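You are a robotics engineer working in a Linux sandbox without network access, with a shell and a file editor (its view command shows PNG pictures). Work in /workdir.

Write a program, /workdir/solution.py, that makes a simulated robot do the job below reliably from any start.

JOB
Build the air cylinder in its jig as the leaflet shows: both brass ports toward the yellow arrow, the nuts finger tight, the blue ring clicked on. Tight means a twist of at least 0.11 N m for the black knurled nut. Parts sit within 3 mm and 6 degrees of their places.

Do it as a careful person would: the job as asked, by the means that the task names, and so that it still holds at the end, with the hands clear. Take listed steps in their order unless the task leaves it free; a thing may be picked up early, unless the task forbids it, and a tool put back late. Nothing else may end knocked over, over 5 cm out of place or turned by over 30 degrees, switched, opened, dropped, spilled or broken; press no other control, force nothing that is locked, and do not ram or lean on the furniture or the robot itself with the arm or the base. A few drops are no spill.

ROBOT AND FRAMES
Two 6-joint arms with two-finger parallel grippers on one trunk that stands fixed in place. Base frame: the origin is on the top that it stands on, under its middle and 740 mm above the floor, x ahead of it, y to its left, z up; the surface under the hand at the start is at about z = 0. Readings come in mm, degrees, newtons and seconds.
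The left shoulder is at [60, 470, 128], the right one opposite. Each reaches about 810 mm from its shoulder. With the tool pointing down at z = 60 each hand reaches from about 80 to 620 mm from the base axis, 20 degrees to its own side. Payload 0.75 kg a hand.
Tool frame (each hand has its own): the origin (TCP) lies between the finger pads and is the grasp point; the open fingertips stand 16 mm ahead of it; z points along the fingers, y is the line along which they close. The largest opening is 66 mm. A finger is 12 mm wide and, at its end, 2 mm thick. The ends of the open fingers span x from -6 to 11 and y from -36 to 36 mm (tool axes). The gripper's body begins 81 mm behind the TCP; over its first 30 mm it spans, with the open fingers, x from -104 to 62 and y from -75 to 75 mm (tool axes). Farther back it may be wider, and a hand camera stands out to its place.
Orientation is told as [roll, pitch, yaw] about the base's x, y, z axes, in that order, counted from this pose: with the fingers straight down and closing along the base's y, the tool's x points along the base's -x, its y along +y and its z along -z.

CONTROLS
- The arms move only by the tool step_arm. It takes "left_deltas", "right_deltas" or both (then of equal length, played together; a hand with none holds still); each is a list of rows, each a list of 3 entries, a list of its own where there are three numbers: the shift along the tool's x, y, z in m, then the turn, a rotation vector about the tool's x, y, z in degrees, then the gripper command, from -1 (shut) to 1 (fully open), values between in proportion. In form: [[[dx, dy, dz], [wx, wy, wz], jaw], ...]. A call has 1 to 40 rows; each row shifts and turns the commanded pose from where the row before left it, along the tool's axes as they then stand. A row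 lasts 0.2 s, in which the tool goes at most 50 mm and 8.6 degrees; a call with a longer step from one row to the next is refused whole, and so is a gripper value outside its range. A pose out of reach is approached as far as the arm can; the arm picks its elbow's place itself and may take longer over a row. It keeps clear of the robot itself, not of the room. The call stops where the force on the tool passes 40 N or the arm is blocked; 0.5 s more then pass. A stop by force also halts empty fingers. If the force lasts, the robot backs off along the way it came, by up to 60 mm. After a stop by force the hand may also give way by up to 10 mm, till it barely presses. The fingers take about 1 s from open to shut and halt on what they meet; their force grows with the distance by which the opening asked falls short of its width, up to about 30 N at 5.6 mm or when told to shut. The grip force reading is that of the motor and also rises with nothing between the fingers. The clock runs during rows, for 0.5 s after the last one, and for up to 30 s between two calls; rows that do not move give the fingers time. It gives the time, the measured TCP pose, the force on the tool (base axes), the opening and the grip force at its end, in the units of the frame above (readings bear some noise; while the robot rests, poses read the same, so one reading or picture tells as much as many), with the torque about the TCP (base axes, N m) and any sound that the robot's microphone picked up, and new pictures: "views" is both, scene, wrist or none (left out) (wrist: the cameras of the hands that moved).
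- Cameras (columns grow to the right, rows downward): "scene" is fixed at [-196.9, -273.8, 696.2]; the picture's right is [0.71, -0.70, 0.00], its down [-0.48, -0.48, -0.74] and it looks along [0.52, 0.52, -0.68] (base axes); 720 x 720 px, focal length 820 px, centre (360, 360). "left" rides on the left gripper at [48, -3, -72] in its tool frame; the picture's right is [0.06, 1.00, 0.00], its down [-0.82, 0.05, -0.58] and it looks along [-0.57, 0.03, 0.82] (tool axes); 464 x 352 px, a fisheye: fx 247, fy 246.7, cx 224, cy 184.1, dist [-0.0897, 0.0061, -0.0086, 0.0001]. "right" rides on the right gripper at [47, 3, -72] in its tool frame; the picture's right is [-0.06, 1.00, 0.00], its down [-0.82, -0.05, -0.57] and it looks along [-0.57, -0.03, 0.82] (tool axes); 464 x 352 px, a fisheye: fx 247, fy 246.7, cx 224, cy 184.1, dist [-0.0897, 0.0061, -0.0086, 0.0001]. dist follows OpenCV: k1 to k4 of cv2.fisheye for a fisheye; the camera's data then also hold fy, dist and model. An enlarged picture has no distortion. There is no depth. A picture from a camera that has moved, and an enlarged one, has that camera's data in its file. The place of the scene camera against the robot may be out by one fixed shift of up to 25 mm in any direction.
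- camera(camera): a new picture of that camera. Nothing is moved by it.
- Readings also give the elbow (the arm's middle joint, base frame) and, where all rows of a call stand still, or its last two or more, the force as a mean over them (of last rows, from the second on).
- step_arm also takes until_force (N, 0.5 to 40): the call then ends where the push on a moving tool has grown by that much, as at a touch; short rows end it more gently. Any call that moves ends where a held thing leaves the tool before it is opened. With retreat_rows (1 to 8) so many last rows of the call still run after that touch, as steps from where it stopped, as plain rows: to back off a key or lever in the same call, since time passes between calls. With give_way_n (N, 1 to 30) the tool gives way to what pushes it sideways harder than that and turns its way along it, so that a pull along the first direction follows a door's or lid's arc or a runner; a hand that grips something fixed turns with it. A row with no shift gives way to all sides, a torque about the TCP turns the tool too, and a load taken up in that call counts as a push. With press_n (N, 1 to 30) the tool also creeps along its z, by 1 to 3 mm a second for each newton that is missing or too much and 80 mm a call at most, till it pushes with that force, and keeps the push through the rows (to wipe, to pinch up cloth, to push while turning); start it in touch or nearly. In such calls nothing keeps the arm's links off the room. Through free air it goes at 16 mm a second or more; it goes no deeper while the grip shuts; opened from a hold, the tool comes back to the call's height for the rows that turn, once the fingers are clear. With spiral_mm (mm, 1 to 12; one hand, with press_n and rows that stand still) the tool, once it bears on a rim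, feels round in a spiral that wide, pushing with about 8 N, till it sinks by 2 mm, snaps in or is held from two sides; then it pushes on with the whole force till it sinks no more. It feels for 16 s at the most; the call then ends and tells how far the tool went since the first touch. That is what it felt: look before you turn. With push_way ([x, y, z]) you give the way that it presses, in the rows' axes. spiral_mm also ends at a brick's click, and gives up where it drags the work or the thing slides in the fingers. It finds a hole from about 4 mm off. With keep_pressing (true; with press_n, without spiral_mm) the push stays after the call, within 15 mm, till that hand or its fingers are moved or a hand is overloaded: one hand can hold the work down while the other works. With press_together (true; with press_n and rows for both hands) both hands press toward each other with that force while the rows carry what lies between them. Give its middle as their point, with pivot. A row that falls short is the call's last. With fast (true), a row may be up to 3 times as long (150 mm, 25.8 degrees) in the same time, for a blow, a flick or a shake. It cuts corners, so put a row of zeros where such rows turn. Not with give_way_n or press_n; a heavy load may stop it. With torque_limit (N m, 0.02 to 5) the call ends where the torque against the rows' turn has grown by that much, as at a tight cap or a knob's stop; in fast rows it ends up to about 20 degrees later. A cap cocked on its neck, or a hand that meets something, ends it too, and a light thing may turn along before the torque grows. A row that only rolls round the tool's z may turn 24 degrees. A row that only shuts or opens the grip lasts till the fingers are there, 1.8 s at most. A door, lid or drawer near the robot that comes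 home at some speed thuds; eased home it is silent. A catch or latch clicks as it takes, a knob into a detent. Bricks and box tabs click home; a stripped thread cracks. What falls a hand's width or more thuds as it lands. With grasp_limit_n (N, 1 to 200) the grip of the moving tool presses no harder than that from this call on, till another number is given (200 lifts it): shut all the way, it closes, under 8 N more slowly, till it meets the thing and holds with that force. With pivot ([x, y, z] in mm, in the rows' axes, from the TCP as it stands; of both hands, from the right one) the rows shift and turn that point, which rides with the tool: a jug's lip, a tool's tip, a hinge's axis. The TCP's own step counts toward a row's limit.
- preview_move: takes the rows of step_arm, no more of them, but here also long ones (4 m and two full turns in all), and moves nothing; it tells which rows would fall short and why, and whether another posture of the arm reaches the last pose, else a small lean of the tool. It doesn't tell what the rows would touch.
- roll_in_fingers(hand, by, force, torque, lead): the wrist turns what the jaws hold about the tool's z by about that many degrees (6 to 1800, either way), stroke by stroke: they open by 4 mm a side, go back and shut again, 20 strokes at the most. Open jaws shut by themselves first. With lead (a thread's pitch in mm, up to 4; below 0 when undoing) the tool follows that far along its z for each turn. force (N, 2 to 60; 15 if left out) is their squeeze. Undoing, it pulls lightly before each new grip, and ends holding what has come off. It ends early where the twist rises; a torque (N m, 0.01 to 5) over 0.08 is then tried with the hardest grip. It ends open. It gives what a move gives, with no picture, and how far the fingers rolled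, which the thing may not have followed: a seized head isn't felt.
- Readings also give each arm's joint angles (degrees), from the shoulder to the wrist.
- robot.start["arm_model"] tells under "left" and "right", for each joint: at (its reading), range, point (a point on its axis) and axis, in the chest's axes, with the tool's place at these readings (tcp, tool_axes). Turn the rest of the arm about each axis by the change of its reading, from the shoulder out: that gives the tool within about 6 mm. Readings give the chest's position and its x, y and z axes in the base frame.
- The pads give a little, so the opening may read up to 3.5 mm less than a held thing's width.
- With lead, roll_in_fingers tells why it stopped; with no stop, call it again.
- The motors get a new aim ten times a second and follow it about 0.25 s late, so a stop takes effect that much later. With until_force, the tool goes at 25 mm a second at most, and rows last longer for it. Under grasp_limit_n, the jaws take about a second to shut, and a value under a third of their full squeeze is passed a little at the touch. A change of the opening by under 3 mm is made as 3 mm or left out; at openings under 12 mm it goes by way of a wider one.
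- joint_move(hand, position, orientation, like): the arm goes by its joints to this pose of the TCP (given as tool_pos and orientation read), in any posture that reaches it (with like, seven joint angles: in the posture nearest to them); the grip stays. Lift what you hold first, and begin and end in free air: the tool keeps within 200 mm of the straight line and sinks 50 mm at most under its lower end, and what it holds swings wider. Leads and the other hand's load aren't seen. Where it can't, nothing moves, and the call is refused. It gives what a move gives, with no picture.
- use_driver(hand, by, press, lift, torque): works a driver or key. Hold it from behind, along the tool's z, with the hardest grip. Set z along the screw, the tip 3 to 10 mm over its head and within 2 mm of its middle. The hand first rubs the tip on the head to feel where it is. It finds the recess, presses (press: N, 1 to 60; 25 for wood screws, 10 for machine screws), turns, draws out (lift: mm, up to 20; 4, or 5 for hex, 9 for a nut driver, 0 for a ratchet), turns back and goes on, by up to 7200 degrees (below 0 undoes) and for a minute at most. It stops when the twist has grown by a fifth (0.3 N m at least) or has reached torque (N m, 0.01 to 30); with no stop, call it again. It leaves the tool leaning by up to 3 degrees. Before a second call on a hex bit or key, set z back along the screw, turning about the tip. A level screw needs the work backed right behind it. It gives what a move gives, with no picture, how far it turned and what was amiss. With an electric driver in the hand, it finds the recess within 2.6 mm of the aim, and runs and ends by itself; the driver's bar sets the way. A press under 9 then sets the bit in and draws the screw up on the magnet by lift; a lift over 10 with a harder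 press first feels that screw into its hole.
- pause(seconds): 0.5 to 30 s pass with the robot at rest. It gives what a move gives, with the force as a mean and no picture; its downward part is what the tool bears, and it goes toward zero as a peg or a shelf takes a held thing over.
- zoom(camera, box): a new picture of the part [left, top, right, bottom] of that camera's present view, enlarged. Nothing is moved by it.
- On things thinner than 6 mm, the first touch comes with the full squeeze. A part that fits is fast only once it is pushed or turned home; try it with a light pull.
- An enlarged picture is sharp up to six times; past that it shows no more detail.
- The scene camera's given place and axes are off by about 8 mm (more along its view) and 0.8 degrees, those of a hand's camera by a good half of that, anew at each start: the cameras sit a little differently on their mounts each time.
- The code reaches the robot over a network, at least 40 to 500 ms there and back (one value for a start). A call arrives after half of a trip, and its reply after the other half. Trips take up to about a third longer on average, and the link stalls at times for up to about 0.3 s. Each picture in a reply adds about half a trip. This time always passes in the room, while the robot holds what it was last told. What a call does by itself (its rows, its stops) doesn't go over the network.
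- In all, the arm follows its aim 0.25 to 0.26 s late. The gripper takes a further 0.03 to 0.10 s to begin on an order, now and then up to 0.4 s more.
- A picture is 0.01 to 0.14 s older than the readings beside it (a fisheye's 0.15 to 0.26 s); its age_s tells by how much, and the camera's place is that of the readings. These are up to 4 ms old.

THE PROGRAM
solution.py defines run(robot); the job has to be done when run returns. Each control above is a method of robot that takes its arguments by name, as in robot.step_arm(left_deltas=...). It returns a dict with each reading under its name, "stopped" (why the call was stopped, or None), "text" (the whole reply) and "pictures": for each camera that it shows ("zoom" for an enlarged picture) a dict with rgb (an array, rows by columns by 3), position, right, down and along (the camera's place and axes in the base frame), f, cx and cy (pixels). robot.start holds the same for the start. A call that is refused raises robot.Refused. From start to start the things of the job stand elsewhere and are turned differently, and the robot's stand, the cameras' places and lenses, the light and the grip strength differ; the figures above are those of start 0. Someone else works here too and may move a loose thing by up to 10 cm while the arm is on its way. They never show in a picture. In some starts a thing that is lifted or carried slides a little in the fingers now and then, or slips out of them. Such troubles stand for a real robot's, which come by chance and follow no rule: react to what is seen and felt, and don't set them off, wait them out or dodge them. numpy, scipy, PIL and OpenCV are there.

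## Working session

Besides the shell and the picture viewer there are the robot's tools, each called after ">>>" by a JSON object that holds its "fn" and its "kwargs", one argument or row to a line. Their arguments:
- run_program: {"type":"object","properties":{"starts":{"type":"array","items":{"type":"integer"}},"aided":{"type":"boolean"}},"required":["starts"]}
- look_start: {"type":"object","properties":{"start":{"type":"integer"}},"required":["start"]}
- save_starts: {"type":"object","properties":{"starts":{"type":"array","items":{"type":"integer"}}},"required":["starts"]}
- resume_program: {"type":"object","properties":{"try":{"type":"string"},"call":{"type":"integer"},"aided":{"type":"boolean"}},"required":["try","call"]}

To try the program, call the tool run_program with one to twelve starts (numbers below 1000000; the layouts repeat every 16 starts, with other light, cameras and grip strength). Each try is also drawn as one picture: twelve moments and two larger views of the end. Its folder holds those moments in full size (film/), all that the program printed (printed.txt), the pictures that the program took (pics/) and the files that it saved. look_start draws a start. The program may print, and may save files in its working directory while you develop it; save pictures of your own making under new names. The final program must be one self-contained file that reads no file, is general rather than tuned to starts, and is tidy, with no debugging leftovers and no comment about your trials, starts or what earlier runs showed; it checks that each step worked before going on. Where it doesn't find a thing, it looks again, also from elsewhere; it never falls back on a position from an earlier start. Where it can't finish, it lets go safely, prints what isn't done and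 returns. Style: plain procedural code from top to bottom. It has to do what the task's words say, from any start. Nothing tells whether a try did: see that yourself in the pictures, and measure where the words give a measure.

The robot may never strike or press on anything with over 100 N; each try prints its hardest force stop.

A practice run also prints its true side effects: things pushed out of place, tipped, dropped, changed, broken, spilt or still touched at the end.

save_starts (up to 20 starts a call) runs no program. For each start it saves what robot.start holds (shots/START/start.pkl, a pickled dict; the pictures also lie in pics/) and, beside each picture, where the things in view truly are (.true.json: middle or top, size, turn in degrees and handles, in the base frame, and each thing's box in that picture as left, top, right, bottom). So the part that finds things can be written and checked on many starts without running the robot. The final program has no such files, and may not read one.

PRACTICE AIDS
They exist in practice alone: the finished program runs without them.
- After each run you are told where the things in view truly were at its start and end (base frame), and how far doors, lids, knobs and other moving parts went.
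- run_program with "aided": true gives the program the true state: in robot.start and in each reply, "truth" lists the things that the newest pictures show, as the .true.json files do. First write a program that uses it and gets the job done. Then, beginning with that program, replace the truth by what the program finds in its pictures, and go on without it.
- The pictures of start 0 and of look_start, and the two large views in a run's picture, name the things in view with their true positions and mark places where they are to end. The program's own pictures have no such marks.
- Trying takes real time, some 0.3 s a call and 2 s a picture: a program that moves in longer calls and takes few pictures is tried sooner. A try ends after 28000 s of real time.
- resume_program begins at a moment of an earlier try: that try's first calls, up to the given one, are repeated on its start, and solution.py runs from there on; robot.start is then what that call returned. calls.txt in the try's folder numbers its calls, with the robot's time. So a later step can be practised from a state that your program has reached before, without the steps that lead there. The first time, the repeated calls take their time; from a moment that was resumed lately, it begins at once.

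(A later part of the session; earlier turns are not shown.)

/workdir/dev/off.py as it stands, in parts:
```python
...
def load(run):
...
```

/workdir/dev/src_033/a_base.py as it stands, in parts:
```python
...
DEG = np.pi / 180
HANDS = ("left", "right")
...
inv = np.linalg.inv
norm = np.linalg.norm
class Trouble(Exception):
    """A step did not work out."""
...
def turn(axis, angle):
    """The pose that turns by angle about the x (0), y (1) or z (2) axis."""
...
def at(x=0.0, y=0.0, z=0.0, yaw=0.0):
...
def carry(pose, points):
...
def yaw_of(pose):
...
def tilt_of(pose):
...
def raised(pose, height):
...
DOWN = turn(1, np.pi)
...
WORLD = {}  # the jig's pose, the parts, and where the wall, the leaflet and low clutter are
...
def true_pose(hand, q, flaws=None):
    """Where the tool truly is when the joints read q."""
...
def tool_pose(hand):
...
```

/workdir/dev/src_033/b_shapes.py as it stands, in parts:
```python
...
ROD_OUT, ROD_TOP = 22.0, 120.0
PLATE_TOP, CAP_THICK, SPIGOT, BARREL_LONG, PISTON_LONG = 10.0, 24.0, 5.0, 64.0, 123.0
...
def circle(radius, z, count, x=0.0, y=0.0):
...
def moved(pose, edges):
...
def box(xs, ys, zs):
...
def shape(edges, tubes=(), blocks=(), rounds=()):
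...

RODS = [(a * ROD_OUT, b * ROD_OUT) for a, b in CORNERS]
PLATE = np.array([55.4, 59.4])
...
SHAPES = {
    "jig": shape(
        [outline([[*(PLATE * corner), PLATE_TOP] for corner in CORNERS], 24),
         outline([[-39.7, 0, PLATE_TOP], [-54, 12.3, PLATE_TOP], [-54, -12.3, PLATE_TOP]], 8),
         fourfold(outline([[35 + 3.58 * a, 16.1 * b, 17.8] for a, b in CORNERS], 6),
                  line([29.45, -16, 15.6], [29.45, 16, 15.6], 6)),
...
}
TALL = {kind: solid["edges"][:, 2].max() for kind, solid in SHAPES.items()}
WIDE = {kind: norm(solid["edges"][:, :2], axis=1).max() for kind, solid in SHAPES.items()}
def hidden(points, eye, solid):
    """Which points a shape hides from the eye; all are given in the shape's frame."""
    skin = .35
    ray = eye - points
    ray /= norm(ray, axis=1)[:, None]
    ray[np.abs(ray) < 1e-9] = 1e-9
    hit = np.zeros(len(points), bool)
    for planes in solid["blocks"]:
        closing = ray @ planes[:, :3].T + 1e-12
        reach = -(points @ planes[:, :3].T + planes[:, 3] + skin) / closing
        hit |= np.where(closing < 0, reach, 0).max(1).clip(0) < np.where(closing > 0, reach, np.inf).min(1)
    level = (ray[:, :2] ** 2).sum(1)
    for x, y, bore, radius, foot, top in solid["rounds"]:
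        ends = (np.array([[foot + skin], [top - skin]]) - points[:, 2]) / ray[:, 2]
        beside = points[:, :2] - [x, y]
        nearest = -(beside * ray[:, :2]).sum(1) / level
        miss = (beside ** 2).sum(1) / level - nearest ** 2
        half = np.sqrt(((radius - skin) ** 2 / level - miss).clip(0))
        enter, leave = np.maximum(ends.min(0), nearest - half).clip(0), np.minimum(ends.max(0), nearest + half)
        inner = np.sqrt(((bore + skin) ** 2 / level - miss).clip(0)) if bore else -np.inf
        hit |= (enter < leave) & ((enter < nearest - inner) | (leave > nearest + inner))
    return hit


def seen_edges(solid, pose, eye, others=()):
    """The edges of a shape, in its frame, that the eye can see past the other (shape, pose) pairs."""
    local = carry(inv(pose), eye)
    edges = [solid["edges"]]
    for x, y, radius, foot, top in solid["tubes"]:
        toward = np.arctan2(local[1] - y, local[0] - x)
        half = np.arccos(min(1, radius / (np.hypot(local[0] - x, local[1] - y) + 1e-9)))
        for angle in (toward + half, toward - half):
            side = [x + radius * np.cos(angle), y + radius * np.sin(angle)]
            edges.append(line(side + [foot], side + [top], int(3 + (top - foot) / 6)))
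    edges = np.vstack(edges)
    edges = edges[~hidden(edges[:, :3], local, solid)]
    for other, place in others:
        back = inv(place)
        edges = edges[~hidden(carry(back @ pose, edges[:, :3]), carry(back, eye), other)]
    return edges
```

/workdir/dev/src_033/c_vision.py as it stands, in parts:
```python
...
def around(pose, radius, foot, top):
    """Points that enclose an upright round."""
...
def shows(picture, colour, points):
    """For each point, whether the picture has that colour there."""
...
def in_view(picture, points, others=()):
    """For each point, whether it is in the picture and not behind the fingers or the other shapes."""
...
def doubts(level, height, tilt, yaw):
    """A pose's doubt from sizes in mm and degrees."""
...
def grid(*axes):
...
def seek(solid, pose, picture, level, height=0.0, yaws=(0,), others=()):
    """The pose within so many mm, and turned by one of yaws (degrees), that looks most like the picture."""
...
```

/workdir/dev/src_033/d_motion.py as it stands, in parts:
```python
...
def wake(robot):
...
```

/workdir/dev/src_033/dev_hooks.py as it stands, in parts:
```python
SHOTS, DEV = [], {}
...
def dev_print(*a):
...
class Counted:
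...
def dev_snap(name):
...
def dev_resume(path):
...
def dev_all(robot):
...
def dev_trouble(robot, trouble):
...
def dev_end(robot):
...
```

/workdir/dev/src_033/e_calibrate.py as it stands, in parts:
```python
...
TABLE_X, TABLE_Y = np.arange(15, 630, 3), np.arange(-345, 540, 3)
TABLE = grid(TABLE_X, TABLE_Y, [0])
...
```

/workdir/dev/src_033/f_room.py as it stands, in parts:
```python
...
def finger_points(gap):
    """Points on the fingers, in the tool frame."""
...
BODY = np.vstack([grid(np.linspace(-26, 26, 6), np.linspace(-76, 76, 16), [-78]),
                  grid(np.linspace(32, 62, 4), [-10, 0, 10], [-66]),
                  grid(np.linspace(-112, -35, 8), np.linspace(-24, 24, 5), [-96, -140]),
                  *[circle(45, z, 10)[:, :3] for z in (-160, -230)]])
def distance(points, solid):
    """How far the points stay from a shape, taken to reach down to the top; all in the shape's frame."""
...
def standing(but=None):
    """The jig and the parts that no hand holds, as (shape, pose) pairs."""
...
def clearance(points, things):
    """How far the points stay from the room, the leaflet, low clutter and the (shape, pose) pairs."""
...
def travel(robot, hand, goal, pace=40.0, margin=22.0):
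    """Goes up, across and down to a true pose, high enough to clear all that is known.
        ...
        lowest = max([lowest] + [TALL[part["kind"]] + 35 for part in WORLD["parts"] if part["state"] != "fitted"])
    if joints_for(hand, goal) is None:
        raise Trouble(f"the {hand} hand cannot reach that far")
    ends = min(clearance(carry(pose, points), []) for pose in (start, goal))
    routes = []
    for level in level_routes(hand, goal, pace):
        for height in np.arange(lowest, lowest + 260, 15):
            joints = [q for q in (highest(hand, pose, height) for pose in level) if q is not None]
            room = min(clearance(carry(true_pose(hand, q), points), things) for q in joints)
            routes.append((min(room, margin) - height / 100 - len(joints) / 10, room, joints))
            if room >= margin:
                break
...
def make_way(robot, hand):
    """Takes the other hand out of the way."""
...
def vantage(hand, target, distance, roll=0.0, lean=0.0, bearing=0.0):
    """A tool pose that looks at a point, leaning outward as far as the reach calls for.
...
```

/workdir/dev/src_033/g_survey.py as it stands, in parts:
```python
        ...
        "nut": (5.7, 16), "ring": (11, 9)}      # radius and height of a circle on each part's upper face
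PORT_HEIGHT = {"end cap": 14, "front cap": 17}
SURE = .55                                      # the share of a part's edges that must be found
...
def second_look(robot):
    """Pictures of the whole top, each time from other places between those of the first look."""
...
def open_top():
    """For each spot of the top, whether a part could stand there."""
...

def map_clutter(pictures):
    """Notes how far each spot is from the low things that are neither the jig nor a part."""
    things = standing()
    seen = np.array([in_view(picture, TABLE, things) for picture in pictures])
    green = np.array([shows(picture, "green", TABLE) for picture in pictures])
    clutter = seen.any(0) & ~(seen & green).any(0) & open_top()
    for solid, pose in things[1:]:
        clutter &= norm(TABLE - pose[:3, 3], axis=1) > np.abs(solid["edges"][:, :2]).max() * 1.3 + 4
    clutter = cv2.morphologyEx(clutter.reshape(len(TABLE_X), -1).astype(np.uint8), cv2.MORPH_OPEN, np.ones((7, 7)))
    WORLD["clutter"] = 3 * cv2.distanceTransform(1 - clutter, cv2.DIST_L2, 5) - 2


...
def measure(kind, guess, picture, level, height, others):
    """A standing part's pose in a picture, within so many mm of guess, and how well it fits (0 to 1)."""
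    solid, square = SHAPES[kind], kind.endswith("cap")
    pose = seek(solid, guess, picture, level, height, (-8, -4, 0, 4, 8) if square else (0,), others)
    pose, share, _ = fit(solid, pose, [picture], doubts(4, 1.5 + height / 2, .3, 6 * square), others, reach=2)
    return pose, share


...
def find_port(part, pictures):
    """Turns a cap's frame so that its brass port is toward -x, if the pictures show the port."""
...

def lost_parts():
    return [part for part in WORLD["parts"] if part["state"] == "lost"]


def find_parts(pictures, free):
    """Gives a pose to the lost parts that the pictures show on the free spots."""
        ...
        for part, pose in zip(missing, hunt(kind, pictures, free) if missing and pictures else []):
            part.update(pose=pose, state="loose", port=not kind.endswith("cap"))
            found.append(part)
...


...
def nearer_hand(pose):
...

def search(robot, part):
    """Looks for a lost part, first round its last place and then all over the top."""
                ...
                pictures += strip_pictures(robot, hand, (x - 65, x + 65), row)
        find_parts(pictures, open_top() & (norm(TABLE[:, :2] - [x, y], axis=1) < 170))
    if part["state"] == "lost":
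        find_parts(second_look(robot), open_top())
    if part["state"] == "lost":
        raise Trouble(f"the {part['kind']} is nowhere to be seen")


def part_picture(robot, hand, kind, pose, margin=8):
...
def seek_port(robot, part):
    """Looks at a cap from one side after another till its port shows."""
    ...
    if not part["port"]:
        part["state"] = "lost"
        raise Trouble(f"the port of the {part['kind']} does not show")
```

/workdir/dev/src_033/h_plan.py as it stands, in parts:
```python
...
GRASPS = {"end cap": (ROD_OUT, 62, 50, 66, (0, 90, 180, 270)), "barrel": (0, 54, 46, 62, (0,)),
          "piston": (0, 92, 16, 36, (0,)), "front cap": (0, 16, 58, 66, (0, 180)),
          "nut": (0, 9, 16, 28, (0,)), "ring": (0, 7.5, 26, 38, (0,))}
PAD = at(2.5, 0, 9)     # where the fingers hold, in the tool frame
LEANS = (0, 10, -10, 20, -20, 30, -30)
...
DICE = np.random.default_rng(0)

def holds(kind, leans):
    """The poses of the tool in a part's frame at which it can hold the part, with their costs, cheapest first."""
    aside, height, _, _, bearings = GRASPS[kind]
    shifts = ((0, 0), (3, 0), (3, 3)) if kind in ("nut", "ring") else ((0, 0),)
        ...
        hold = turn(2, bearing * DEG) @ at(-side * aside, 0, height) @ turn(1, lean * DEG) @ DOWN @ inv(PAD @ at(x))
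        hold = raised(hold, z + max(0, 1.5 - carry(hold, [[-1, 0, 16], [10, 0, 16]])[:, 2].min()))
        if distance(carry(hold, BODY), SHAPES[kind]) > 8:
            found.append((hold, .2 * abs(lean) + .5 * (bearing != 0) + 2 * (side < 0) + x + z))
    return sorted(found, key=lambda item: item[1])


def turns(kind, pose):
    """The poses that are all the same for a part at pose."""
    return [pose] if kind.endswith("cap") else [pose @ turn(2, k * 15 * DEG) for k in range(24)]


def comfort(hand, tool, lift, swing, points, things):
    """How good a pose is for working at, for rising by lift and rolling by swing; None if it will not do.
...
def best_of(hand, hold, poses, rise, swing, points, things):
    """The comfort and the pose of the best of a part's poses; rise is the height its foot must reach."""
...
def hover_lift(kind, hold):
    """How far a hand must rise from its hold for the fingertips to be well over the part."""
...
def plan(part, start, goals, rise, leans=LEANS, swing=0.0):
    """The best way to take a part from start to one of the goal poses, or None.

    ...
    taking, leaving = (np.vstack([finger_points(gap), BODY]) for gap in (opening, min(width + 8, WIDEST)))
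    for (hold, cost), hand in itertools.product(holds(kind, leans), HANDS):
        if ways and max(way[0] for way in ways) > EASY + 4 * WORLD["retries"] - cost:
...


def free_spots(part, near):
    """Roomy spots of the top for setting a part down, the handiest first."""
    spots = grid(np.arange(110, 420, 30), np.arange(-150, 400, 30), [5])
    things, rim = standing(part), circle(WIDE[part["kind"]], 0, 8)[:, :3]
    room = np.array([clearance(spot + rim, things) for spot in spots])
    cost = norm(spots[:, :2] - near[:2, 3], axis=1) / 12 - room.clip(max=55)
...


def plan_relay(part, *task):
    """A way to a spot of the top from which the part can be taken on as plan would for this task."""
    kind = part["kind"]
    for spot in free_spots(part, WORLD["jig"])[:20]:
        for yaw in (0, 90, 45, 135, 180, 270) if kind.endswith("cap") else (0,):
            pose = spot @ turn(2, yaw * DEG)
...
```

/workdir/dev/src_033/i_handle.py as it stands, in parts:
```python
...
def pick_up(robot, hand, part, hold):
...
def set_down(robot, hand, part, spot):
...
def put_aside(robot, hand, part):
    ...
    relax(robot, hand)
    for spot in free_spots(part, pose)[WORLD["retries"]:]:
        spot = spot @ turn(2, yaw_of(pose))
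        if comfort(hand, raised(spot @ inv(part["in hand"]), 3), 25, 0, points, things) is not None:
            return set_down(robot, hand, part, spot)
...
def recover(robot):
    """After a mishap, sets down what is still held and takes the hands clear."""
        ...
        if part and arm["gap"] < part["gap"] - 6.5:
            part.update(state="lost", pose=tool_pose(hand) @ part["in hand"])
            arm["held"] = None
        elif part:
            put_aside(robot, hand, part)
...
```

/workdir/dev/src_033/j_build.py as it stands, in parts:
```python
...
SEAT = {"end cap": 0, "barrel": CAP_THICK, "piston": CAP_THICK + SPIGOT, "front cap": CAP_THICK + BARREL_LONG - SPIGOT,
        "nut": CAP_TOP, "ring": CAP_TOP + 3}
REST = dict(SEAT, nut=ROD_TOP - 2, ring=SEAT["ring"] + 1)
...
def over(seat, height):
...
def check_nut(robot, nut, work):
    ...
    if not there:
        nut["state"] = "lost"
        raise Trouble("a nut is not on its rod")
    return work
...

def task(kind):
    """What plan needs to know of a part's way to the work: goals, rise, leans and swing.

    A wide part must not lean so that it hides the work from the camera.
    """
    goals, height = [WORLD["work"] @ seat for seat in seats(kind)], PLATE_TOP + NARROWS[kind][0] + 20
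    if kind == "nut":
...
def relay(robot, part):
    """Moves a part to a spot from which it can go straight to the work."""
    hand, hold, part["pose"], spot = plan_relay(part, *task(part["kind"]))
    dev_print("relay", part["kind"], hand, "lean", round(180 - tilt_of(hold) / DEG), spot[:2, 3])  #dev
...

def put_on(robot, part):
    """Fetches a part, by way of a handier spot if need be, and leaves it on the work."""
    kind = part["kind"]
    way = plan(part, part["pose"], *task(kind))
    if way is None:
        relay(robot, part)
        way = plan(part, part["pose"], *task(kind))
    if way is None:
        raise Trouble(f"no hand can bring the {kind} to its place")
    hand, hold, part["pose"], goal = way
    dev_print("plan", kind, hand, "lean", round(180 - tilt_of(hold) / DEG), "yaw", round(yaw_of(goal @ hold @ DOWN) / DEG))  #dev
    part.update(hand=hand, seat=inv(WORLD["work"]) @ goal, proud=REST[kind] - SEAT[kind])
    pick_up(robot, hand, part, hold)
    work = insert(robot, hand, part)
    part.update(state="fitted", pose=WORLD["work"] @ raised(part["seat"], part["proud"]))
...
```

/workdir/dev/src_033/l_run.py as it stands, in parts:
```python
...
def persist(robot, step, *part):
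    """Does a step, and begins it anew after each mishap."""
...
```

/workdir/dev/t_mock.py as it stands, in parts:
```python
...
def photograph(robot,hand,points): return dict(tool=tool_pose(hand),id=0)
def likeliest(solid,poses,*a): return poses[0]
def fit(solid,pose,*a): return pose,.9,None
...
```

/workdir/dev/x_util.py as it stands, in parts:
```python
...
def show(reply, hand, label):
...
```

```bash
cd /workdir && python3 - <<'EOF'
import re
def sub(path, old, new, count=1):
    s = open(path).read()
    assert s.count(old) >= 1, (path, old)
    assert count != 1 or s.count(old) == 1, (path, old, s.count(old))
    open(path, "w").write(s.replace(old, new))

# ---- shapes
p = "src/b_shapes.py"
sub(p, '''RODS = [(a * ROD_OUT''', '''def tipped(solid, underside, pitch, middle):
    """A shape that has tipped toward -x by pitch degrees, and lies with its height middle over the origin."""
    upright = dict(solid, edges=np.vstack([solid["edges"], underside["edges"]]),
                   tubes=solid["tubes"] + underside["tubes"])
    frame = turn(2, np.pi) @ turn(1, pitch * DEG) @ at(z=-middle)
    frame = raised(frame, -carry(frame, upright["edges"][:, :3])[:, 2].min())
    edges = moved(frame, upright["edges"])
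    bounds = zip(edges[:, :3].min(0), edges[:, :3].max(0))
    return dict(shape([edges], blocks=[box(*bounds)]), upright=upright, frame=frame)


RODS = [(a * ROD_OUT''')
sub(p, '''TALL = {kind''', '''UNDERSIDES = {
    "end cap": shape([circle(2.9, CAP_THICK, 8, x, y) for x, y in RODS], [(x, y, 6.9, 0, CAP_THICK) for x, y in RODS]),
    "barrel": shape([circle(20.4, .2, 48)]),
    "piston": shape([circle(18.9, 0, 36)]),
    "front cap": shape([circle(17.8, 0, 36), circle(19.7, 2, 36), circle(8.45, 0, 22),
                        *[circle(3.46, SPIGOT, 12, x, y) for x, y in RODS]],
                       [(x, y, 6.9, SPIGOT, SPIGOT + CAP_THICK) for x, y in RODS]),
    "ring": shape([circle(12.9, 0, 4)]),
    "nut": shape([circle(3.35, 0, 16)], [(0, 0, 6.5, 0, 3.4)]),
}
# The forms in which a part may have fallen: the part, how far it has tipped, its height over the
# form's origin, and the form to which a quarter turn brings it back.
FALLEN = {"lying end cap": ("end cap", 92.4, 40, "end cap"), "lying barrel": ("barrel", 90, 32, "barrel"),
          "lying piston": ("piston", 97.7, 50, "piston"), "lying front cap": ("front cap", 90, 17, "front cap"),
          "lying ring": ("ring", 90, 4, "ring"), "lying nut": ("nut", 90, 9, "nut"),
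          "overturned front cap": ("front cap", 180, 0, "lying front cap"),
          "overturned ring": ("ring", 180, 0, "lying ring"), "overturned nut": ("nut", 180, 0, "lying nut")}
SHAPES.update({form: tipped(SHAPES[kind], UNDERSIDES[kind], pitch, middle)
               for form, (kind, pitch, middle, _) in FALLEN.items()})
ROUND = ("barrel", "piston", "ring", "nut", "overturned ring", "overturned nut")
TALL = {kind''')
sub(p, '''    skin = .35
''', '''    if "upright" in solid:
        back = inv(solid["frame"])
        return hidden(carry(back, points), carry(back, eye), solid["upright"])
    skin = .35
''')
sub(p, '''    local = carry(inv(pose), eye)
    edges = [solid["edges"]]
''', '''    if "upright" in solid:
        return moved(solid["frame"], seen_edges(solid["upright"], pose @ solid["frame"], eye, others))
    local = carry(inv(pose), eye)
    edges = [solid["edges"]]
''')

# ---- room
p = "src/f_room.py"
sub(p, '''            room = min(clearance(carry(true_pose(hand, q), points), things) for q in joints)
''', '''            swept = [carry(true_pose(hand, q), points) for q in joints]
            room = min(min(clearance(cloud, things), cloud[:, 2].min()) for cloud in swept)
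''')

# ---- survey
p = "src/g_survey.py"
sub(p, '''PORT_HEIGHT = {"end cap": 14, "front cap": 17}''', '''PORT_HEIGHT = {"end cap": 14, "front cap": 17, "overturned front cap": 15}''')
sub(p, '''def map_clutter(pictures):
    """Notes how far each spot is from the low things that are neither the jig nor a part."""
    things = standing()
    seen = np.array([in_view(picture, TABLE, things) for picture in pictures])
    green = np.array([shows(picture, "green", TABLE) for picture in pictures])
    clutter = seen.any(0) & ~(seen & green).any(0) & open_top()
    for solid, pose in things[1:]:
        clutter &= norm(TABLE - pose[:3, 3], axis=1) > np.abs(solid["edges"][:, :2]).max() * 1.3 + 4
    clutter = cv2.morphologyEx(clutter.reshape(len(TABLE_X), -1).astype(np.uint8), cv2.MORPH_OPEN, np.ones((7, 7)))
    WORLD["clutter"] = 3 * cv2.distanceTransform(1 - clutter, cv2.DIST_L2, 5) - 2
''', '''def covered(pictures, free):
    """A map of the free spots at which the pictures show neither the top nor a known part."""
    things = standing()
    seen = np.array([in_view(picture, TABLE, things) for picture in pictures])
    green = np.array([shows(picture, "green", TABLE) for picture in pictures])
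    spots = seen.any(0) & ~(seen & green).any(0) & free
    for solid, pose in things[1:]:
        spots &= norm(TABLE - pose[:3, 3], axis=1) > np.abs(solid["edges"][:, :2]).max() * 1.3 + 4
    return spots.reshape(len(TABLE_X), -1).astype(np.uint8)


def map_clutter(pictures):
    """Notes how far each spot is from the low things that are neither the jig nor a part."""
    WORLD["covered"] = covered(pictures, open_top())
    clutter = cv2.morphologyEx(WORLD["covered"], cv2.MORPH_OPEN, np.ones((7, 7)))
    WORLD["clutter"] = 3 * cv2.distanceTransform(1 - clutter, cv2.DIST_L2, 5) - 2


def strange_spots(pictures, free):
    """The middles of the things on the free spots that were not there at first, the largest first."""
    strange = covered(pictures, free) & 1 - cv2.dilate(WORLD["covered"], np.ones((5, 5)))
    strange = cv2.dilate(cv2.erode(strange, np.ones((3, 3))), np.ones((9, 9)))
    _, _, sizes, middles = cv2.connectedComponentsWithStats(strange)
    dev_print("   strange", [(*(TABLE[0, :2] + 3 * middles[k, ::-1]).astype(int).tolist(), int(sizes[k, -1])) for k in np.argsort(-sizes[:, -1]) if k])  #dev
    return [at(*(TABLE[0, :2] + 3 * middles[k, ::-1])) for k in np.argsort(-sizes[:, -1]) if k]
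''')
sub(p, '''    """A standing part's pose in a picture, within so many mm of guess, and how well it fits (0 to 1)."""
    solid, square = SHAPES[kind], kind.endswith("cap")
    pose = seek(solid, guess, picture, level, height, (-8, -4, 0, 4, 8) if square else (0,), others)
    pose, share, _ = fit(solid, pose, [picture], doubts(4, 1.5 + height / 2, .3, 6 * square), others, reach=2)
''', '''    """A loose part's pose in a picture, within so many mm of guess, and how well it fits (0 to 1)."""
    solid, square, tilt = SHAPES[kind], kind not in ROUND, 3 if kind in FALLEN else .3
    pose = seek(solid, guess, picture, level, height, (-8, -4, 0, 4, 8) if square else (0,), others)
    pose, share, _ = fit(solid, pose, [picture], doubts(4, 1.5 + height / 2, tilt, 6 * square), others, reach=2)
''')
sub(p, '''part.update(pose=pose, state="loose", port=not kind.endswith("cap"))''', '''part.update(pose=pose, state="loose", port=kind not in PORT_HEIGHT)''')
sub(p, '''def lost_parts():''', '''def lose(part):
    """Notes that neither the place of a part is known nor how it lies."""
    part.update(state="lost", kind=FALLEN[part["kind"]][0] if part["kind"] in FALLEN else part["kind"])


def lost_parts():''')
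sub(p, '''def search(robot, part):''', '''def close_pictures(robot, spot, radius):
    """Slanting pictures of what lies round a spot, from two sides."""
    hand, pictures = nearer_hand(spot), []
    make_way(robot, hand)
    for roll in (0, 110, -110, 55, -55):
        pose = vantage(hand, spot[:3, 3], 215, roll, 22, roll)
        if pose is not None and len(pictures) < 2:
            travel(robot, hand, pose)
            pictures.append(photograph(robot, hand, around(spot, radius, 0, radius / 2)))
    return pictures


def identify(robot, part, spot):
    """Looks whether a part stands or lies near a spot, and if so notes its form and pose."""
    forms, others = [form for form in SHAPES if form.endswith(part["kind"])], standing(part)
    reach = .7 * max(WIDE[form] for form in forms) + 6
    pictures, across, results = close_pictures(robot, spot, 2 * reach), np.arange(-reach, reach, 2.5), []
    for form, picture in itertools.product(forms, pictures):
        poses = [at(*spot[:2, 3], 0, yaw * DEG) for yaw in range(0, 1 if form in ROUND else 360, 4)]
        guess = likeliest(SHAPES[form], poses, grid(across, across, [0]), picture, 2.5, others)
        fits = [measure(form, guess, view, 4, 2, others) for view in pictures]
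        results.append((np.mean([share for _, share in fits]) - .05 * (form in FALLEN), form, fits[0][0]))
    share, form, pose = max(results, key=lambda result: result[0], default=(0, None, None))
    dev_print("   identify", spot[:2, 3], [p["id"] for p in pictures], [(f, round(float(s), 2)) for s, f, _ in results], pose is not None and (pose[:3, 3].round(1), round(yaw_of(pose) / DEG), round(tilt_of(pose) / DEG, 1)))  #dev
    if share > SURE - .1:
        part.update(kind=form, state="loose", pose=at(*pose[:2, 3], 0, yaw_of(pose)), port=form not in PORT_HEIGHT)
        if not part["port"]:
            find_port(part, pictures)
    return share > SURE - .1


def sift(robot, part, pictures, free):
    """Looks for a lost part, upright or fallen, on the free spots that the pictures show."""
    if pictures:
        find_parts(pictures, free)
        spots = [part["pose"]] * (part["state"] == "loose") + strange_spots(pictures, free)[:4]
        for spot in spots:
            if identify(robot, part, spot):
                break


def search(robot, part):''')
sub(p, '''        find_parts(pictures, open_top() & (norm(TABLE[:, :2] - [x, y], axis=1) < 170))
    if part["state"] == "lost":
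        find_parts(second_look(robot), open_top())''', '''        sift(robot, part, pictures, open_top() & (norm(TABLE[:, :2] - [x, y], axis=1) < 170))
    if part["state"] == "lost":
        sift(robot, part, second_look(robot), open_top())''')
sub(p, '''        part["state"] = "lost"
        raise Trouble(f"the port''', '''        lose(part)
        raise Trouble(f"the port''')

# ---- plan
p = "src/h_plan.py"
sub(p, '''          "nut": (0, 9, 16, 28, (0,)), "ring": (0, 7.5, 26, 38, (0,))}
''', '''          "nut": (0, 9, 16, 28, (0,)), "ring": (0, 7.5, 26, 38, (0,)),
          "lying end cap": (0, 50, 50, 66, (0, 180)), "lying barrel": (0, 23, 46, 62, (0,)),
          "lying piston": (0, 15, 16, 36, (0, 180)), "lying front cap": (0, 47, 58, 66, (0, 180)),
          "lying nut": (0, 8, 16, 28, (0, 180)), "lying ring": (0, 13, 26, 38, (0, 180)),
          "overturned front cap": (0, 15, 58, 66, (0, 180)),
          "overturned nut": (0, 7, 16, 28, (0,)), "overturned ring": (0, 7, 26, 38, (0,))}
''')
sub(p, '''def holds(kind, leans):
    """The poses of the tool in a part's frame at which it can hold the part, with their costs, cheapest first."""
''', '''def holds(kind, leans, goal):
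    """The poses of the tool in a part's frame at which it can hold the part, with their costs, cheapest first.

    The gripper must stay off the top both now and with the part at the pose goal.
    """
''')
sub(p, '''        hold = raised(hold, z + max(0, 1.5 - carry(hold, [[-1, 0, 16], [10, 0, 16]])[:, 2].min()))
        if distance(carry(hold, BODY), SHAPES[kind]) > 8:
''', '''        for pose in (np.eye(4), goal):
            tips = carry(pose @ hold, [[-1, 0, 16], [10, 0, 16]])[:, 2].min()
            hold = inv(pose) @ raised(pose @ hold, max(0, 1.5 - tips))
        hold = raised(hold, z)
        body = carry(hold, BODY)
        if min(distance(body, SHAPES[kind]), body[:, 2].min(), carry(goal, body)[:, 2].min()) > 8:
''')
sub(p, '''    return [pose] if kind.endswith("cap") else [pose @ turn(2, k * 15 * DEG) for k in range(24)]
''', '''    step = 15 if kind in ROUND else 180 if kind == "lying barrel" else 360
    return [pose @ turn(2, yaw * DEG) for yaw in range(0, 360, step)]
''')
sub(p, '''itertools.product(holds(kind, leans), HANDS)''', '''itertools.product(holds(kind, leans, goals[0]), HANDS)''')
sub(p, '''for yaw in (0, 90, 45, 135, 180, 270) if kind.endswith("cap") else (0,):''', '''for yaw in (0,) if kind in ROUND else (0, 90, 45, 135, 180, 270, 225, 315):''')

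# ---- handle
p = "src/i_handle.py"
sub(p, '''        part["state"] = "lost"
        raise Trouble(f"the {part['kind']} is not where it was")''', '''        lose(part)
        raise Trouble(f"the {part['kind']} is not where it was")''')
sub(p, '''    for spot in free_spots(part, pose)[WORLD["retries"]:]:
        spot = spot @ turn(2, yaw_of(pose))
''', '''    for more, spot in itertools.product((0, 90, -90, 180), free_spots(part, pose)[WORLD["retries"]:]):
        spot = spot @ turn(2, yaw_of(pose) + more * DEG)
''')
sub(p, '''            part.update(state="lost", pose=tool_pose(hand) @ part["in hand"])
            arm["held"] = None
''', '''            part["pose"], arm["held"] = tool_pose(hand) @ part["in hand"], None
            lose(part)
''')

# ---- build
p = "src/j_build.py"
sub(p, '''        nut["state"] = "lost"
''', '''        lose(nut)
''')
sub(p, '''        part["state"] = "lost"
''', '''        lose(part)
''')
sub(p, '''def task(kind):
    """What plan needs to know of a part's way to the work: goals, rise, leans and swing.

    A wide part must not lean so that it hides the work from the camera.
    """
''', '''def righting(kind):
    """The form that a fallen part takes next, and its present frame in the frame of that form."""
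    after = FALLEN[kind][3]
    return after, SHAPES[after].get("frame", np.eye(4)) @ inv(SHAPES[kind]["frame"])


def task(part):
    """What plan needs to know of a part's next way: goals, rise, leans and swing.

    A fallen part is set down again a quarter turn nearer to upright; any other goes to the work.
    A wide part must not lean so that it hides the work from the camera.
    """
    kind = part["kind"]
    if kind in FALLEN:
        change = righting(kind)[1]
        goals = [spot @ turn(2, yaw * DEG) @ change
                 for spot in free_spots(part, part["pose"])[:18:3] for yaw in range(0, 360, 45)]
        return goals, change[2, 3] + 25, (40, 45, 50), 0
''')
sub(p, '''    """Moves a part to a spot from which it can go straight to the work."""
    hand, hold, part["pose"], spot = plan_relay(part, *task(part["kind"]))''', '''    """Moves a part to a spot from which its next way is open."""
    hand, hold, part["pose"], spot = plan_relay(part, *task(part))''')
sub(p, '''def put_on(robot, part):
    """Fetches a part, by way of a handier spot if need be, and leaves it on the work."""
    kind = part["kind"]
    way = plan(part, part["pose"], *task(kind))
    if way is None:
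        relay(robot, part)
        way = plan(part, part["pose"], *task(kind))
    if way is None:
        raise Trouble(f"no hand can bring the {kind} to its place")
    hand, hold, part["pose"], goal = way
    dev_print("plan", kind, hand, "lean", round(180 - tilt_of(hold) / DEG), "yaw", round(yaw_of(goal @ hold @ DOWN) / DEG))  #dev
    part.update(hand=hand, seat=inv(WORLD["work"]) @ goal, proud=REST[kind] - SEAT[kind])
    pick_up(robot, hand, part, hold)
''', '''def fetch(robot, part):
    """Picks a part up for its next way, from a handier spot if need be; gives the hand and the goal."""
    if not part["port"]:
        seek_port(robot, part)
    way = plan(part, part["pose"], *task(part))
    if way is None:
        relay(robot, part)
        way = plan(part, part["pose"], *task(part))
    if way is None:
        raise Trouble(f"no hand can bring the {part['kind']} to its place")
    hand, hold, part["pose"], goal = way
    dev_print("plan", part["kind"], hand, "lean", round(180 - tilt_of(hold) / DEG), "yaw", round(yaw_of(goal @ hold @ DOWN) / DEG))  #dev
    pick_up(robot, hand, part, hold)
    return hand, goal


def stand_up(robot, part):
    """Finds a part that is lost, and sets it on its foot again if it has fallen over."""
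    if part["state"] == "lost":
        search(robot, part)
    while part["kind"] in FALLEN:
        hand, goal = fetch(robot, part)
        after, change = righting(part["kind"])
        part.update({"kind": after, "in hand": part["in hand"] @ inv(change), "port": after not in PORT_HEIGHT})
        set_down(robot, hand, part, goal @ inv(change))


def put_on(robot, part):
    """Fetches a part and leaves it on the work; gives the work's pose."""
    kind = part["kind"]
    hand, goal = fetch(robot, part)
    part.update(hand=hand, seat=inv(WORLD["work"]) @ goal, proud=REST[kind] - SEAT[kind])
''')

# ---- run
p = "src/l_run.py"
sub(p, '''    if part["state"] == "lost":
        search(robot, part)
    if distance(''', '''    stand_up(robot, part)
    if distance(''')
sub(p, '''    if part["state"] == "lost":
        search(robot, part)
    if part["state"] == "loose":
        if not part["port"]:
            seek_port(robot, part)
        work''', '''    stand_up(robot, part)
    if part["state"] == "loose":
        work''')
EOF
cat dev/t_plan.py; cat dev/t_mock.py | head -70; cat dev/build.py
```

```text
exec(open('/workdir/dev/off.py').read())
from truth import layout
r=pickle.load(open('shots/3/start.pkl','rb'))
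class R: start=r
wake(R); DEV['quiet']=True
JIG={1:(253,-13),2:(253,85),3:(203,35),4:(203,35),10:(203,35),14:(203,35)}
for st in map(int,sys.argv[1:]) if sys.argv[1:] else range(16):
    WORLD['leaflet'][:]=600
    WORLD['jig']=at(*JIG.get(st,(253,37))); WORLD['wall']=WORLD['jig'][1,3]+WALL_BESIDE_JIG-7; WORLD['work']=raised(WORLD['jig'],PLATE_TOP); t=time.time()
    WORLD['parts']=[dict(kind=k,pose=at(*xy,0,st*1.3),state='loose') for k,xy in layout(st)]; out=[]
    for part in WORLD['parts']:
        kind=part['kind']
        tk = task(kind)
        way=plan(part,part['pose'],*tk); s=''
        if way is None:
            try: w=plan_relay(part,*tk)
            except Trouble: out.append(kind+':NONE'); continue
            s=f"{w[0][0]}{round(180-tilt_of(w[1])/DEG)}>{w[3][:2,3].astype(int)}"; part['pose']=w[3]; way=plan(part,part['pose'],*tk)
        room=clearance(carry(way[2]@way[1],np.vstack([finger_points(GRASPS[kind][3]),BODY])),standing(part))
        out.append(f"{kind[0]}:{s}{way[0][0]}{round(180-tilt_of(way[1])/DEG)}"+(f"(r{room:.0f})" if room<6 else "")); part.update(state='fitted',pose=way[3],seat=inv(WORLD['work'])@way[3],proud=0)
    print(st,f'{time.time()-t:.0f}s',*out,flush=True)
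"""whole pipeline on a perfect mock arm with vision stubbed: catches slips of the pen"""
exec(open('/workdir/dev/off.py').read())
run_dir=sys.argv[1]
r=pickle.load(open('shots/3/start.pkl','rb'))
dev_resume(f'/workdir/runs/{run_dir}/snap_survey.pkl'); DEV.update(live=False,quiet='-v' not in sys.argv); WORLD['retries']=0
def dev_snap(name): print('done',name,end='; ')
def dev_trouble(robot,t): pass
def command(robot,hand,poses,openings=None):
    arm=ARM[hand]; arm['command']=poses[-1]; arm['opening']=(openings or [arm['opening']])[-1]; arm['q']=arm['aim'].copy()
    k=DEV['tag'].split(' ',1)[-1]; w=GRASPS[k][2]-1 if k in GRASPS else 15
    arm['gap']=max(arm['opening'],w); arm['torque']=.2*(arm['opening']==0)
def sight_part(*a): pass
def sight_in_hand(*a): pass
def sight_work(picture,work,*a): return work
def photograph(robot,hand,points): return dict(tool=tool_pose(hand),id=0)
def likeliest(solid,poses,*a): return poses[0]
def fit(solid,pose,*a): return pose,.9,None
plain=press
def press(robot,hand,goal,force,tip):
    z=plain(robot,hand,goal,force,tip)
    if DEV['tag']=='insert nut' and DEV.get('touched'): DEV['touched']=False; return z-2.5
    if DEV['tag']=='insert nut': DEV['touched']=True
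    return z
DEV['reply']={h+k:0 for h in HANDS for k in ('_contact_force','_grasp_force')}
P=WORLD['parts']
for p in P[4:]: persist(None,clear_jig,p)
for p in P[:8]: persist(None,fit_part,p)
for p in P[4:]: persist(None,fasten,p)
print([p['done'] for p in P], P[8]['hand'])
"""build.py final | dev [extra.py] : concatenates src/[a-z]_*.py into solution.py"""
import sys, glob, re
def source(mode, extra=None):
    parts=[open(f).read().rstrip('\n') for f in sorted(glob.glob('/workdir/src/[a-z]_*.py'))]
    if mode=='dev':
        parts.append(open('/workdir/src/dev_hooks.py').read())
        if extra: parts.append(open(extra).read())
        return '\n\n\n'.join(parts)
    s='\n\n\n'.join(parts)
    return '\n'.join(l for l in s.split('\n') if not l.rstrip().endswith('#dev'))+'\n'
if __name__=='__main__':
    s=source(sys.argv[1],sys.argv[2] if len(sys.argv)>2 else None); compile(s,'solution.py','exec'); open('/workdir/solution.py','w').write(s); print(len(s.split('\n')),'lines')
```

```bash
cd /workdir && export OMP_NUM_THREADS=1 && sed -i 's/"lying barrel": (0, 23, 46, 62, (0,))/"lying barrel": (0, 23, 46, 62, (0, 180))/' src/h_plan.py && sed -i 's/tk = task(kind)/tk = task(part)/' dev/t_plan.py && cat > dev/t_fall.py <<'EOF'
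exec(open('/workdir/dev/off.py').read())
r=pickle.load(open('shots/3/start.pkl','rb'))
dev_resume('/workdir/runs/033_start30/snap_fit_part3.pkl'); DEV.update(live=False,quiet=True); WORLD['retries']=0
rng=np.random.default_rng(1)
for form in sys.argv[1:] or FALLEN:
    part=dict(kind=form,state='loose',pose=at(300,200))
    tk=task(part); hs=holds(form,tk[2],tk[0][0])
    print(form,'TALL',TALL[form].round(1),'WIDE',WIDE[form].round(1),'holds',[(round(180-tilt_of(h)/DEG),carry(h,[2.5,0,9]).round(1).tolist(),carry(tk[0][0]@h,[2.5,0,9])[2].round(1)) for h,c in hs])
    out=[];t=time.time()
    for k in range(10):
        while True:
            pose=at(rng.uniform(110,410),rng.uniform(-200,400),0,rng.uniform(-3.14,3.14))
            if clearance(carry(pose,SHAPES[form]['edges'][:,:3]),standing())>5: break
        part['pose']=pose; tk=task(part)
        way=plan(part,pose,*tk)
        if way: out.append(way[0][0]); continue
        try: w=plan_relay(part,*tk); part['pose']=w[3]; out.append('relay'+('' if plan(part,w[3],*task(part)) else '!'))
        except Trouble: out.append(f'NONE{pose[:2,3].astype(int)}')
    print('  ',*out,f'{time.time()-t:.0f}s')
EOF
timeout 550 python3 dev/t_fall.py
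```

```text
lying end cap TALL 58.7 WIDE 84.3 holds [(40, [0.0, -0.0, 50.0], np.float64(39.1)), (45, [0.0, -0.0, 50.0], np.float64(39.1)), (50, [0.0, -0.0, 50.0], np.float64(39.1))]
   l relay l relay relay relay r r relay l 9s
lying barrel TALL 45.8 WIDE 39.4 holds [(40, [0.0, -0.0, 23.0], np.float64(32.0)), (45, [-0.0, -0.0, 23.0], np.float64(32.0))]
   relay r l l r relay r l l l 6s
lying piston TALL 40.3 WIDE 73.0 holds [(40, [-0.0, -0.0, 15.0], np.float64(49.9)), (45, [-0.0, -0.0, 15.0], np.float64(49.9))]
   NONE[408 -54] relay relay relay relay relay relay relay l l 30s
lying front cap TALL 57.8 WIDE 31.3 holds [(40, [0.0, -0.0, 47.0], np.float64(17.0)), (45, [0.0, -0.0, 47.0], np.float64(17.0)), (50, [0.0, -0.0, 47.0], np.float64(17.0))]
   r relay l l l l r relay l r 5s
lying ring TALL 25.9 WIDE 13.7 holds [(40, [-7.7, -0.0, 13.0], np.float64(11.7))]
   l relay relay relay l relay l l l relay 6s
lying nut TALL 15.7 WIDE 11.1 holds [(40, [-2.7, -0.0, 9.1], np.float64(11.7))]
   relay relay r relay relay l relay relay relay relay 7s
overturned front cap TALL 32.0 WIDE 37.9 holds [(40, [0.0, 0.0, 15.0], np.float64(28.9)), (45, [0.0, 0.0, 15.0], np.float64(28.9))]
   l r r relay relay l relay relay r relay 7s
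overturned ring TALL 11.0 WIDE 13.0 holds []
   NONE[ 333 -123] NONE[359 -93] NONE[383 109] NONE[296  99] NONE[ 359 -168] NONE[353 354] NONE[299  28] NONE[ 238 -126] NONE[317 299] NONE[393 287] 5s
overturned nut TALL 16.0 WIDE 7.9 holds []
   NONE[294 -49] NONE[252 183] NONE[406  43] NONE[354  80] NONE[195 368] NONE[303 -32] NONE[161 168] NONE[137 -74] NONE[327 320] NONE[314  63] 6s
```

```bash
cd /workdir && export OMP_NUM_THREADS=1 && python3 - <<'EOF'
def sub(path, old, new):
    s = open(path).read()
    assert s.count(old) == 1, (path, old, s.count(old))
    open(path, "w").write(s.replace(old, new))
sub("src/h_plan.py", '''"overturned nut": (0, 7, 16, 28, (0,)), "overturned ring": (0, 7, 26, 38, (0,))}''', '''"overturned nut": (0, 7, 16, 28, (180,)), "overturned ring": (0, 7, 26, 38, (180,))}''')
sub("src/j_build.py", '''        change = righting(kind)[1]
        goals = [spot @ turn(2, yaw * DEG) @ change
                 for spot in free_spots(part, part["pose"])[:18:3] for yaw in range(0, 360, 45)]
''', '''        after, change = righting(kind)
        goals = [spot @ turn(2, yaw * DEG) @ change
                 for spot in free_spots(after, standing(part), part["pose"])[:18:3] for yaw in range(0, 360, 45)]
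''')
sub("src/h_plan.py", '''def free_spots(part, near):
    """Roomy spots of the top for setting a part down, the handiest first."""
    spots = grid(np.arange(110, 420, 30), np.arange(-150, 400, 30), [5])
    things, rim = standing(part), circle(WIDE[part["kind"]], 0, 8)[:, :3]
''', '''def free_spots(kind, things, near):
    """Roomy spots of the top for setting a part down among these things, the handiest first."""
    spots, rim = grid(np.arange(110, 420, 30), np.arange(-150, 400, 30), [5]), circle(WIDE[kind], 0, 12)[:, :3]
''')
sub("src/h_plan.py", '''free_spots(part, WORLD["jig"])[:20]''', '''free_spots(kind, standing(part), part["pose"] if kind in FALLEN else WORLD["jig"])[:20]''')
sub("src/i_handle.py", '''free_spots(part, pose)[WORLD''', '''free_spots(part["kind"], things, pose)[WORLD''')
EOF
timeout 550 python3 dev/t_fall.py "lying piston" "lying end cap" "lying nut" "overturned nut" "overturned ring"
```

```text
lying piston TALL 40.3 WIDE 73.0 holds [(40, [0.0, -0.0, 15.0], np.float64(49.9)), (45, [-0.0, -0.0, 15.0], np.float64(49.9))]
   relay l r relay relay r relay relay relay l 7s
lying end cap TALL 58.7 WIDE 84.3 holds [(40, [0.0, -0.0, 50.0], np.float64(39.1)), (45, [0.0, -0.0, 50.0], np.float64(39.1)), (50, [0.0, -0.0, 50.0], np.float64(39.1))]
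   relay l l r relay l l relay l relay 7s
lying nut TALL 15.7 WIDE 11.1 holds [(40, [-2.7, -0.0, 9.1], np.float64(11.7))]
   relay relay NONE[261 271] l l r relay l relay relay 32s
overturned nut TALL 16.0 WIDE 7.9 holds [(40, [-3.9, 0.0, 9.1], np.float64(11.7))]
   l r r r l r l l r l 4s
overturned ring TALL 11.0 WIDE 13.0 holds [(40, [-0.0, 0.0, 9.1], np.float64(12.9))]
   l r l l l r l r r r 4s
```

```bash
cd /workdir && cat > dev/x_fall.py <<'EOF'
def lay_way(part, form, pose, then=None):
    after, change = righting(form)
    things = standing(part)
    poses = turns(after, pose) if after not in ("end cap", "front cap") else [pose @ turn(2, k * np.pi / 2) for k in range(4)]
    if after == "lying front cap": poses = [pose]
    starts = [p @ change for p in poses]
    points = np.vstack([finger_points(GRASPS[form][3]), BODY])
    goals = [s @ turn(2, y * DEG) for s in free_spots(form, things, pose)[:12:2] for y in range(0, 360, 30)]
    goals = [goals[k] for k in DICE.permutation(len(goals))]
    for hold, _ in holds(form, (40, 45, 50), starts[0]):
        for hand in HANDS:
            first = best_of(hand, hold, starts, starts[0][2, 3] + hover_lift(after, change @ hold), 0, points, things)
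            if not first: continue
            for g in goals:
                c = comfort(hand, g @ hold, 25, 0, points, things)
                if c is not None and c > 15 and (then is None or lay_way(part, then, g)):
                    return hand, change @ hold, first[1] @ inv(change), g
def lay(robot, part, form, then=None):
    after, change = righting(form)
    way = lay_way(part, form, part["pose"], then)
    if way is None:
        for spot in free_spots(after, standing(part), WORLD["jig"])[:30]:
            w = lay_way(part, form, spot, then) and plan(part, part["pose"], turns(after, spot), 25)
            if w: break
        part["pose"] = w[2]; pick_up(robot, w[0], part, w[1]); set_down(robot, w[0], part, w[3])
        way = lay_way(part, form, part["pose"], then)
    hand, hold, part["pose"], goal = way
    pick_up(robot, hand, part, hold)
    part.update({"kind": form, "in hand": part["in hand"] @ change})
    set_down(robot, hand, part, goal)
    dev_print("LAID", form, part["pose"][:2, 3].round(), round(yaw_of(part["pose"]) / DEG)); dev_all(robot)
def trial(robot, form):
    kind = FALLEN[form][0]
    part = next(p for p in WORLD["parts"] if p["kind"] == kind and not p.get("tried"))
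    part["tried"] = kind == "nut"
    WORLD["retries"] = 0
    try:
        if form.startswith("over"): lay(robot, part, FALLEN[form][3], form)
        lay(robot, part, form)
    except Trouble as trouble:
        dev_trouble(robot, trouble); recover(robot)
    lose(part)
    dev_snap("laid_" + form.replace(" ", "_"))
    try:
        persist(robot, stand_up, part)
    except Trouble as trouble:
        dev_print("GAVE UP", form)
    dev_print("RIGHTED", form, part["kind"], part["pose"][:2, 3].round()); dev_all(robot)
PLANS = {"0": ["lying barrel", "lying nut"], "1": ["lying piston", "overturned ring"], "2": ["overturned nut", "lying end cap"], "3": ["overturned front cap"]}
def run(robot):
    import os, traceback
    robot = Counted(robot)
    wake(robot)
    WORLD["parts"] = [dict(kind=k, state="lost", pose=None, done=False) for k in ("end cap", "barrel", "piston", "front cap", "nut", "nut", "nut", "nut", "ring")]
    try:
        persist(robot, survey)
        print(os.getcwd())
        key = str(int(abs(robot.start["left_tool_pos"][0]) * 10) % 4)
        m = os.getcwd().rsplit("start", 1)
        if len(m) == 2 and m[1].isdigit(): key = str(int(m[1]) % 4)
        for form in PLANS[key]: trial(robot, form)
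    except Exception:
        dev_print("CRASH", traceback.format_exc()); print("CRASH")
    dev_end(robot)
EOF
python3 dev/build.py dev dev/x_fall.py; head -5 runs/033_start30/printed.txt
```

```text
2197 lines
Mishap: the nut is not where it was.
The cylinder is built.
```

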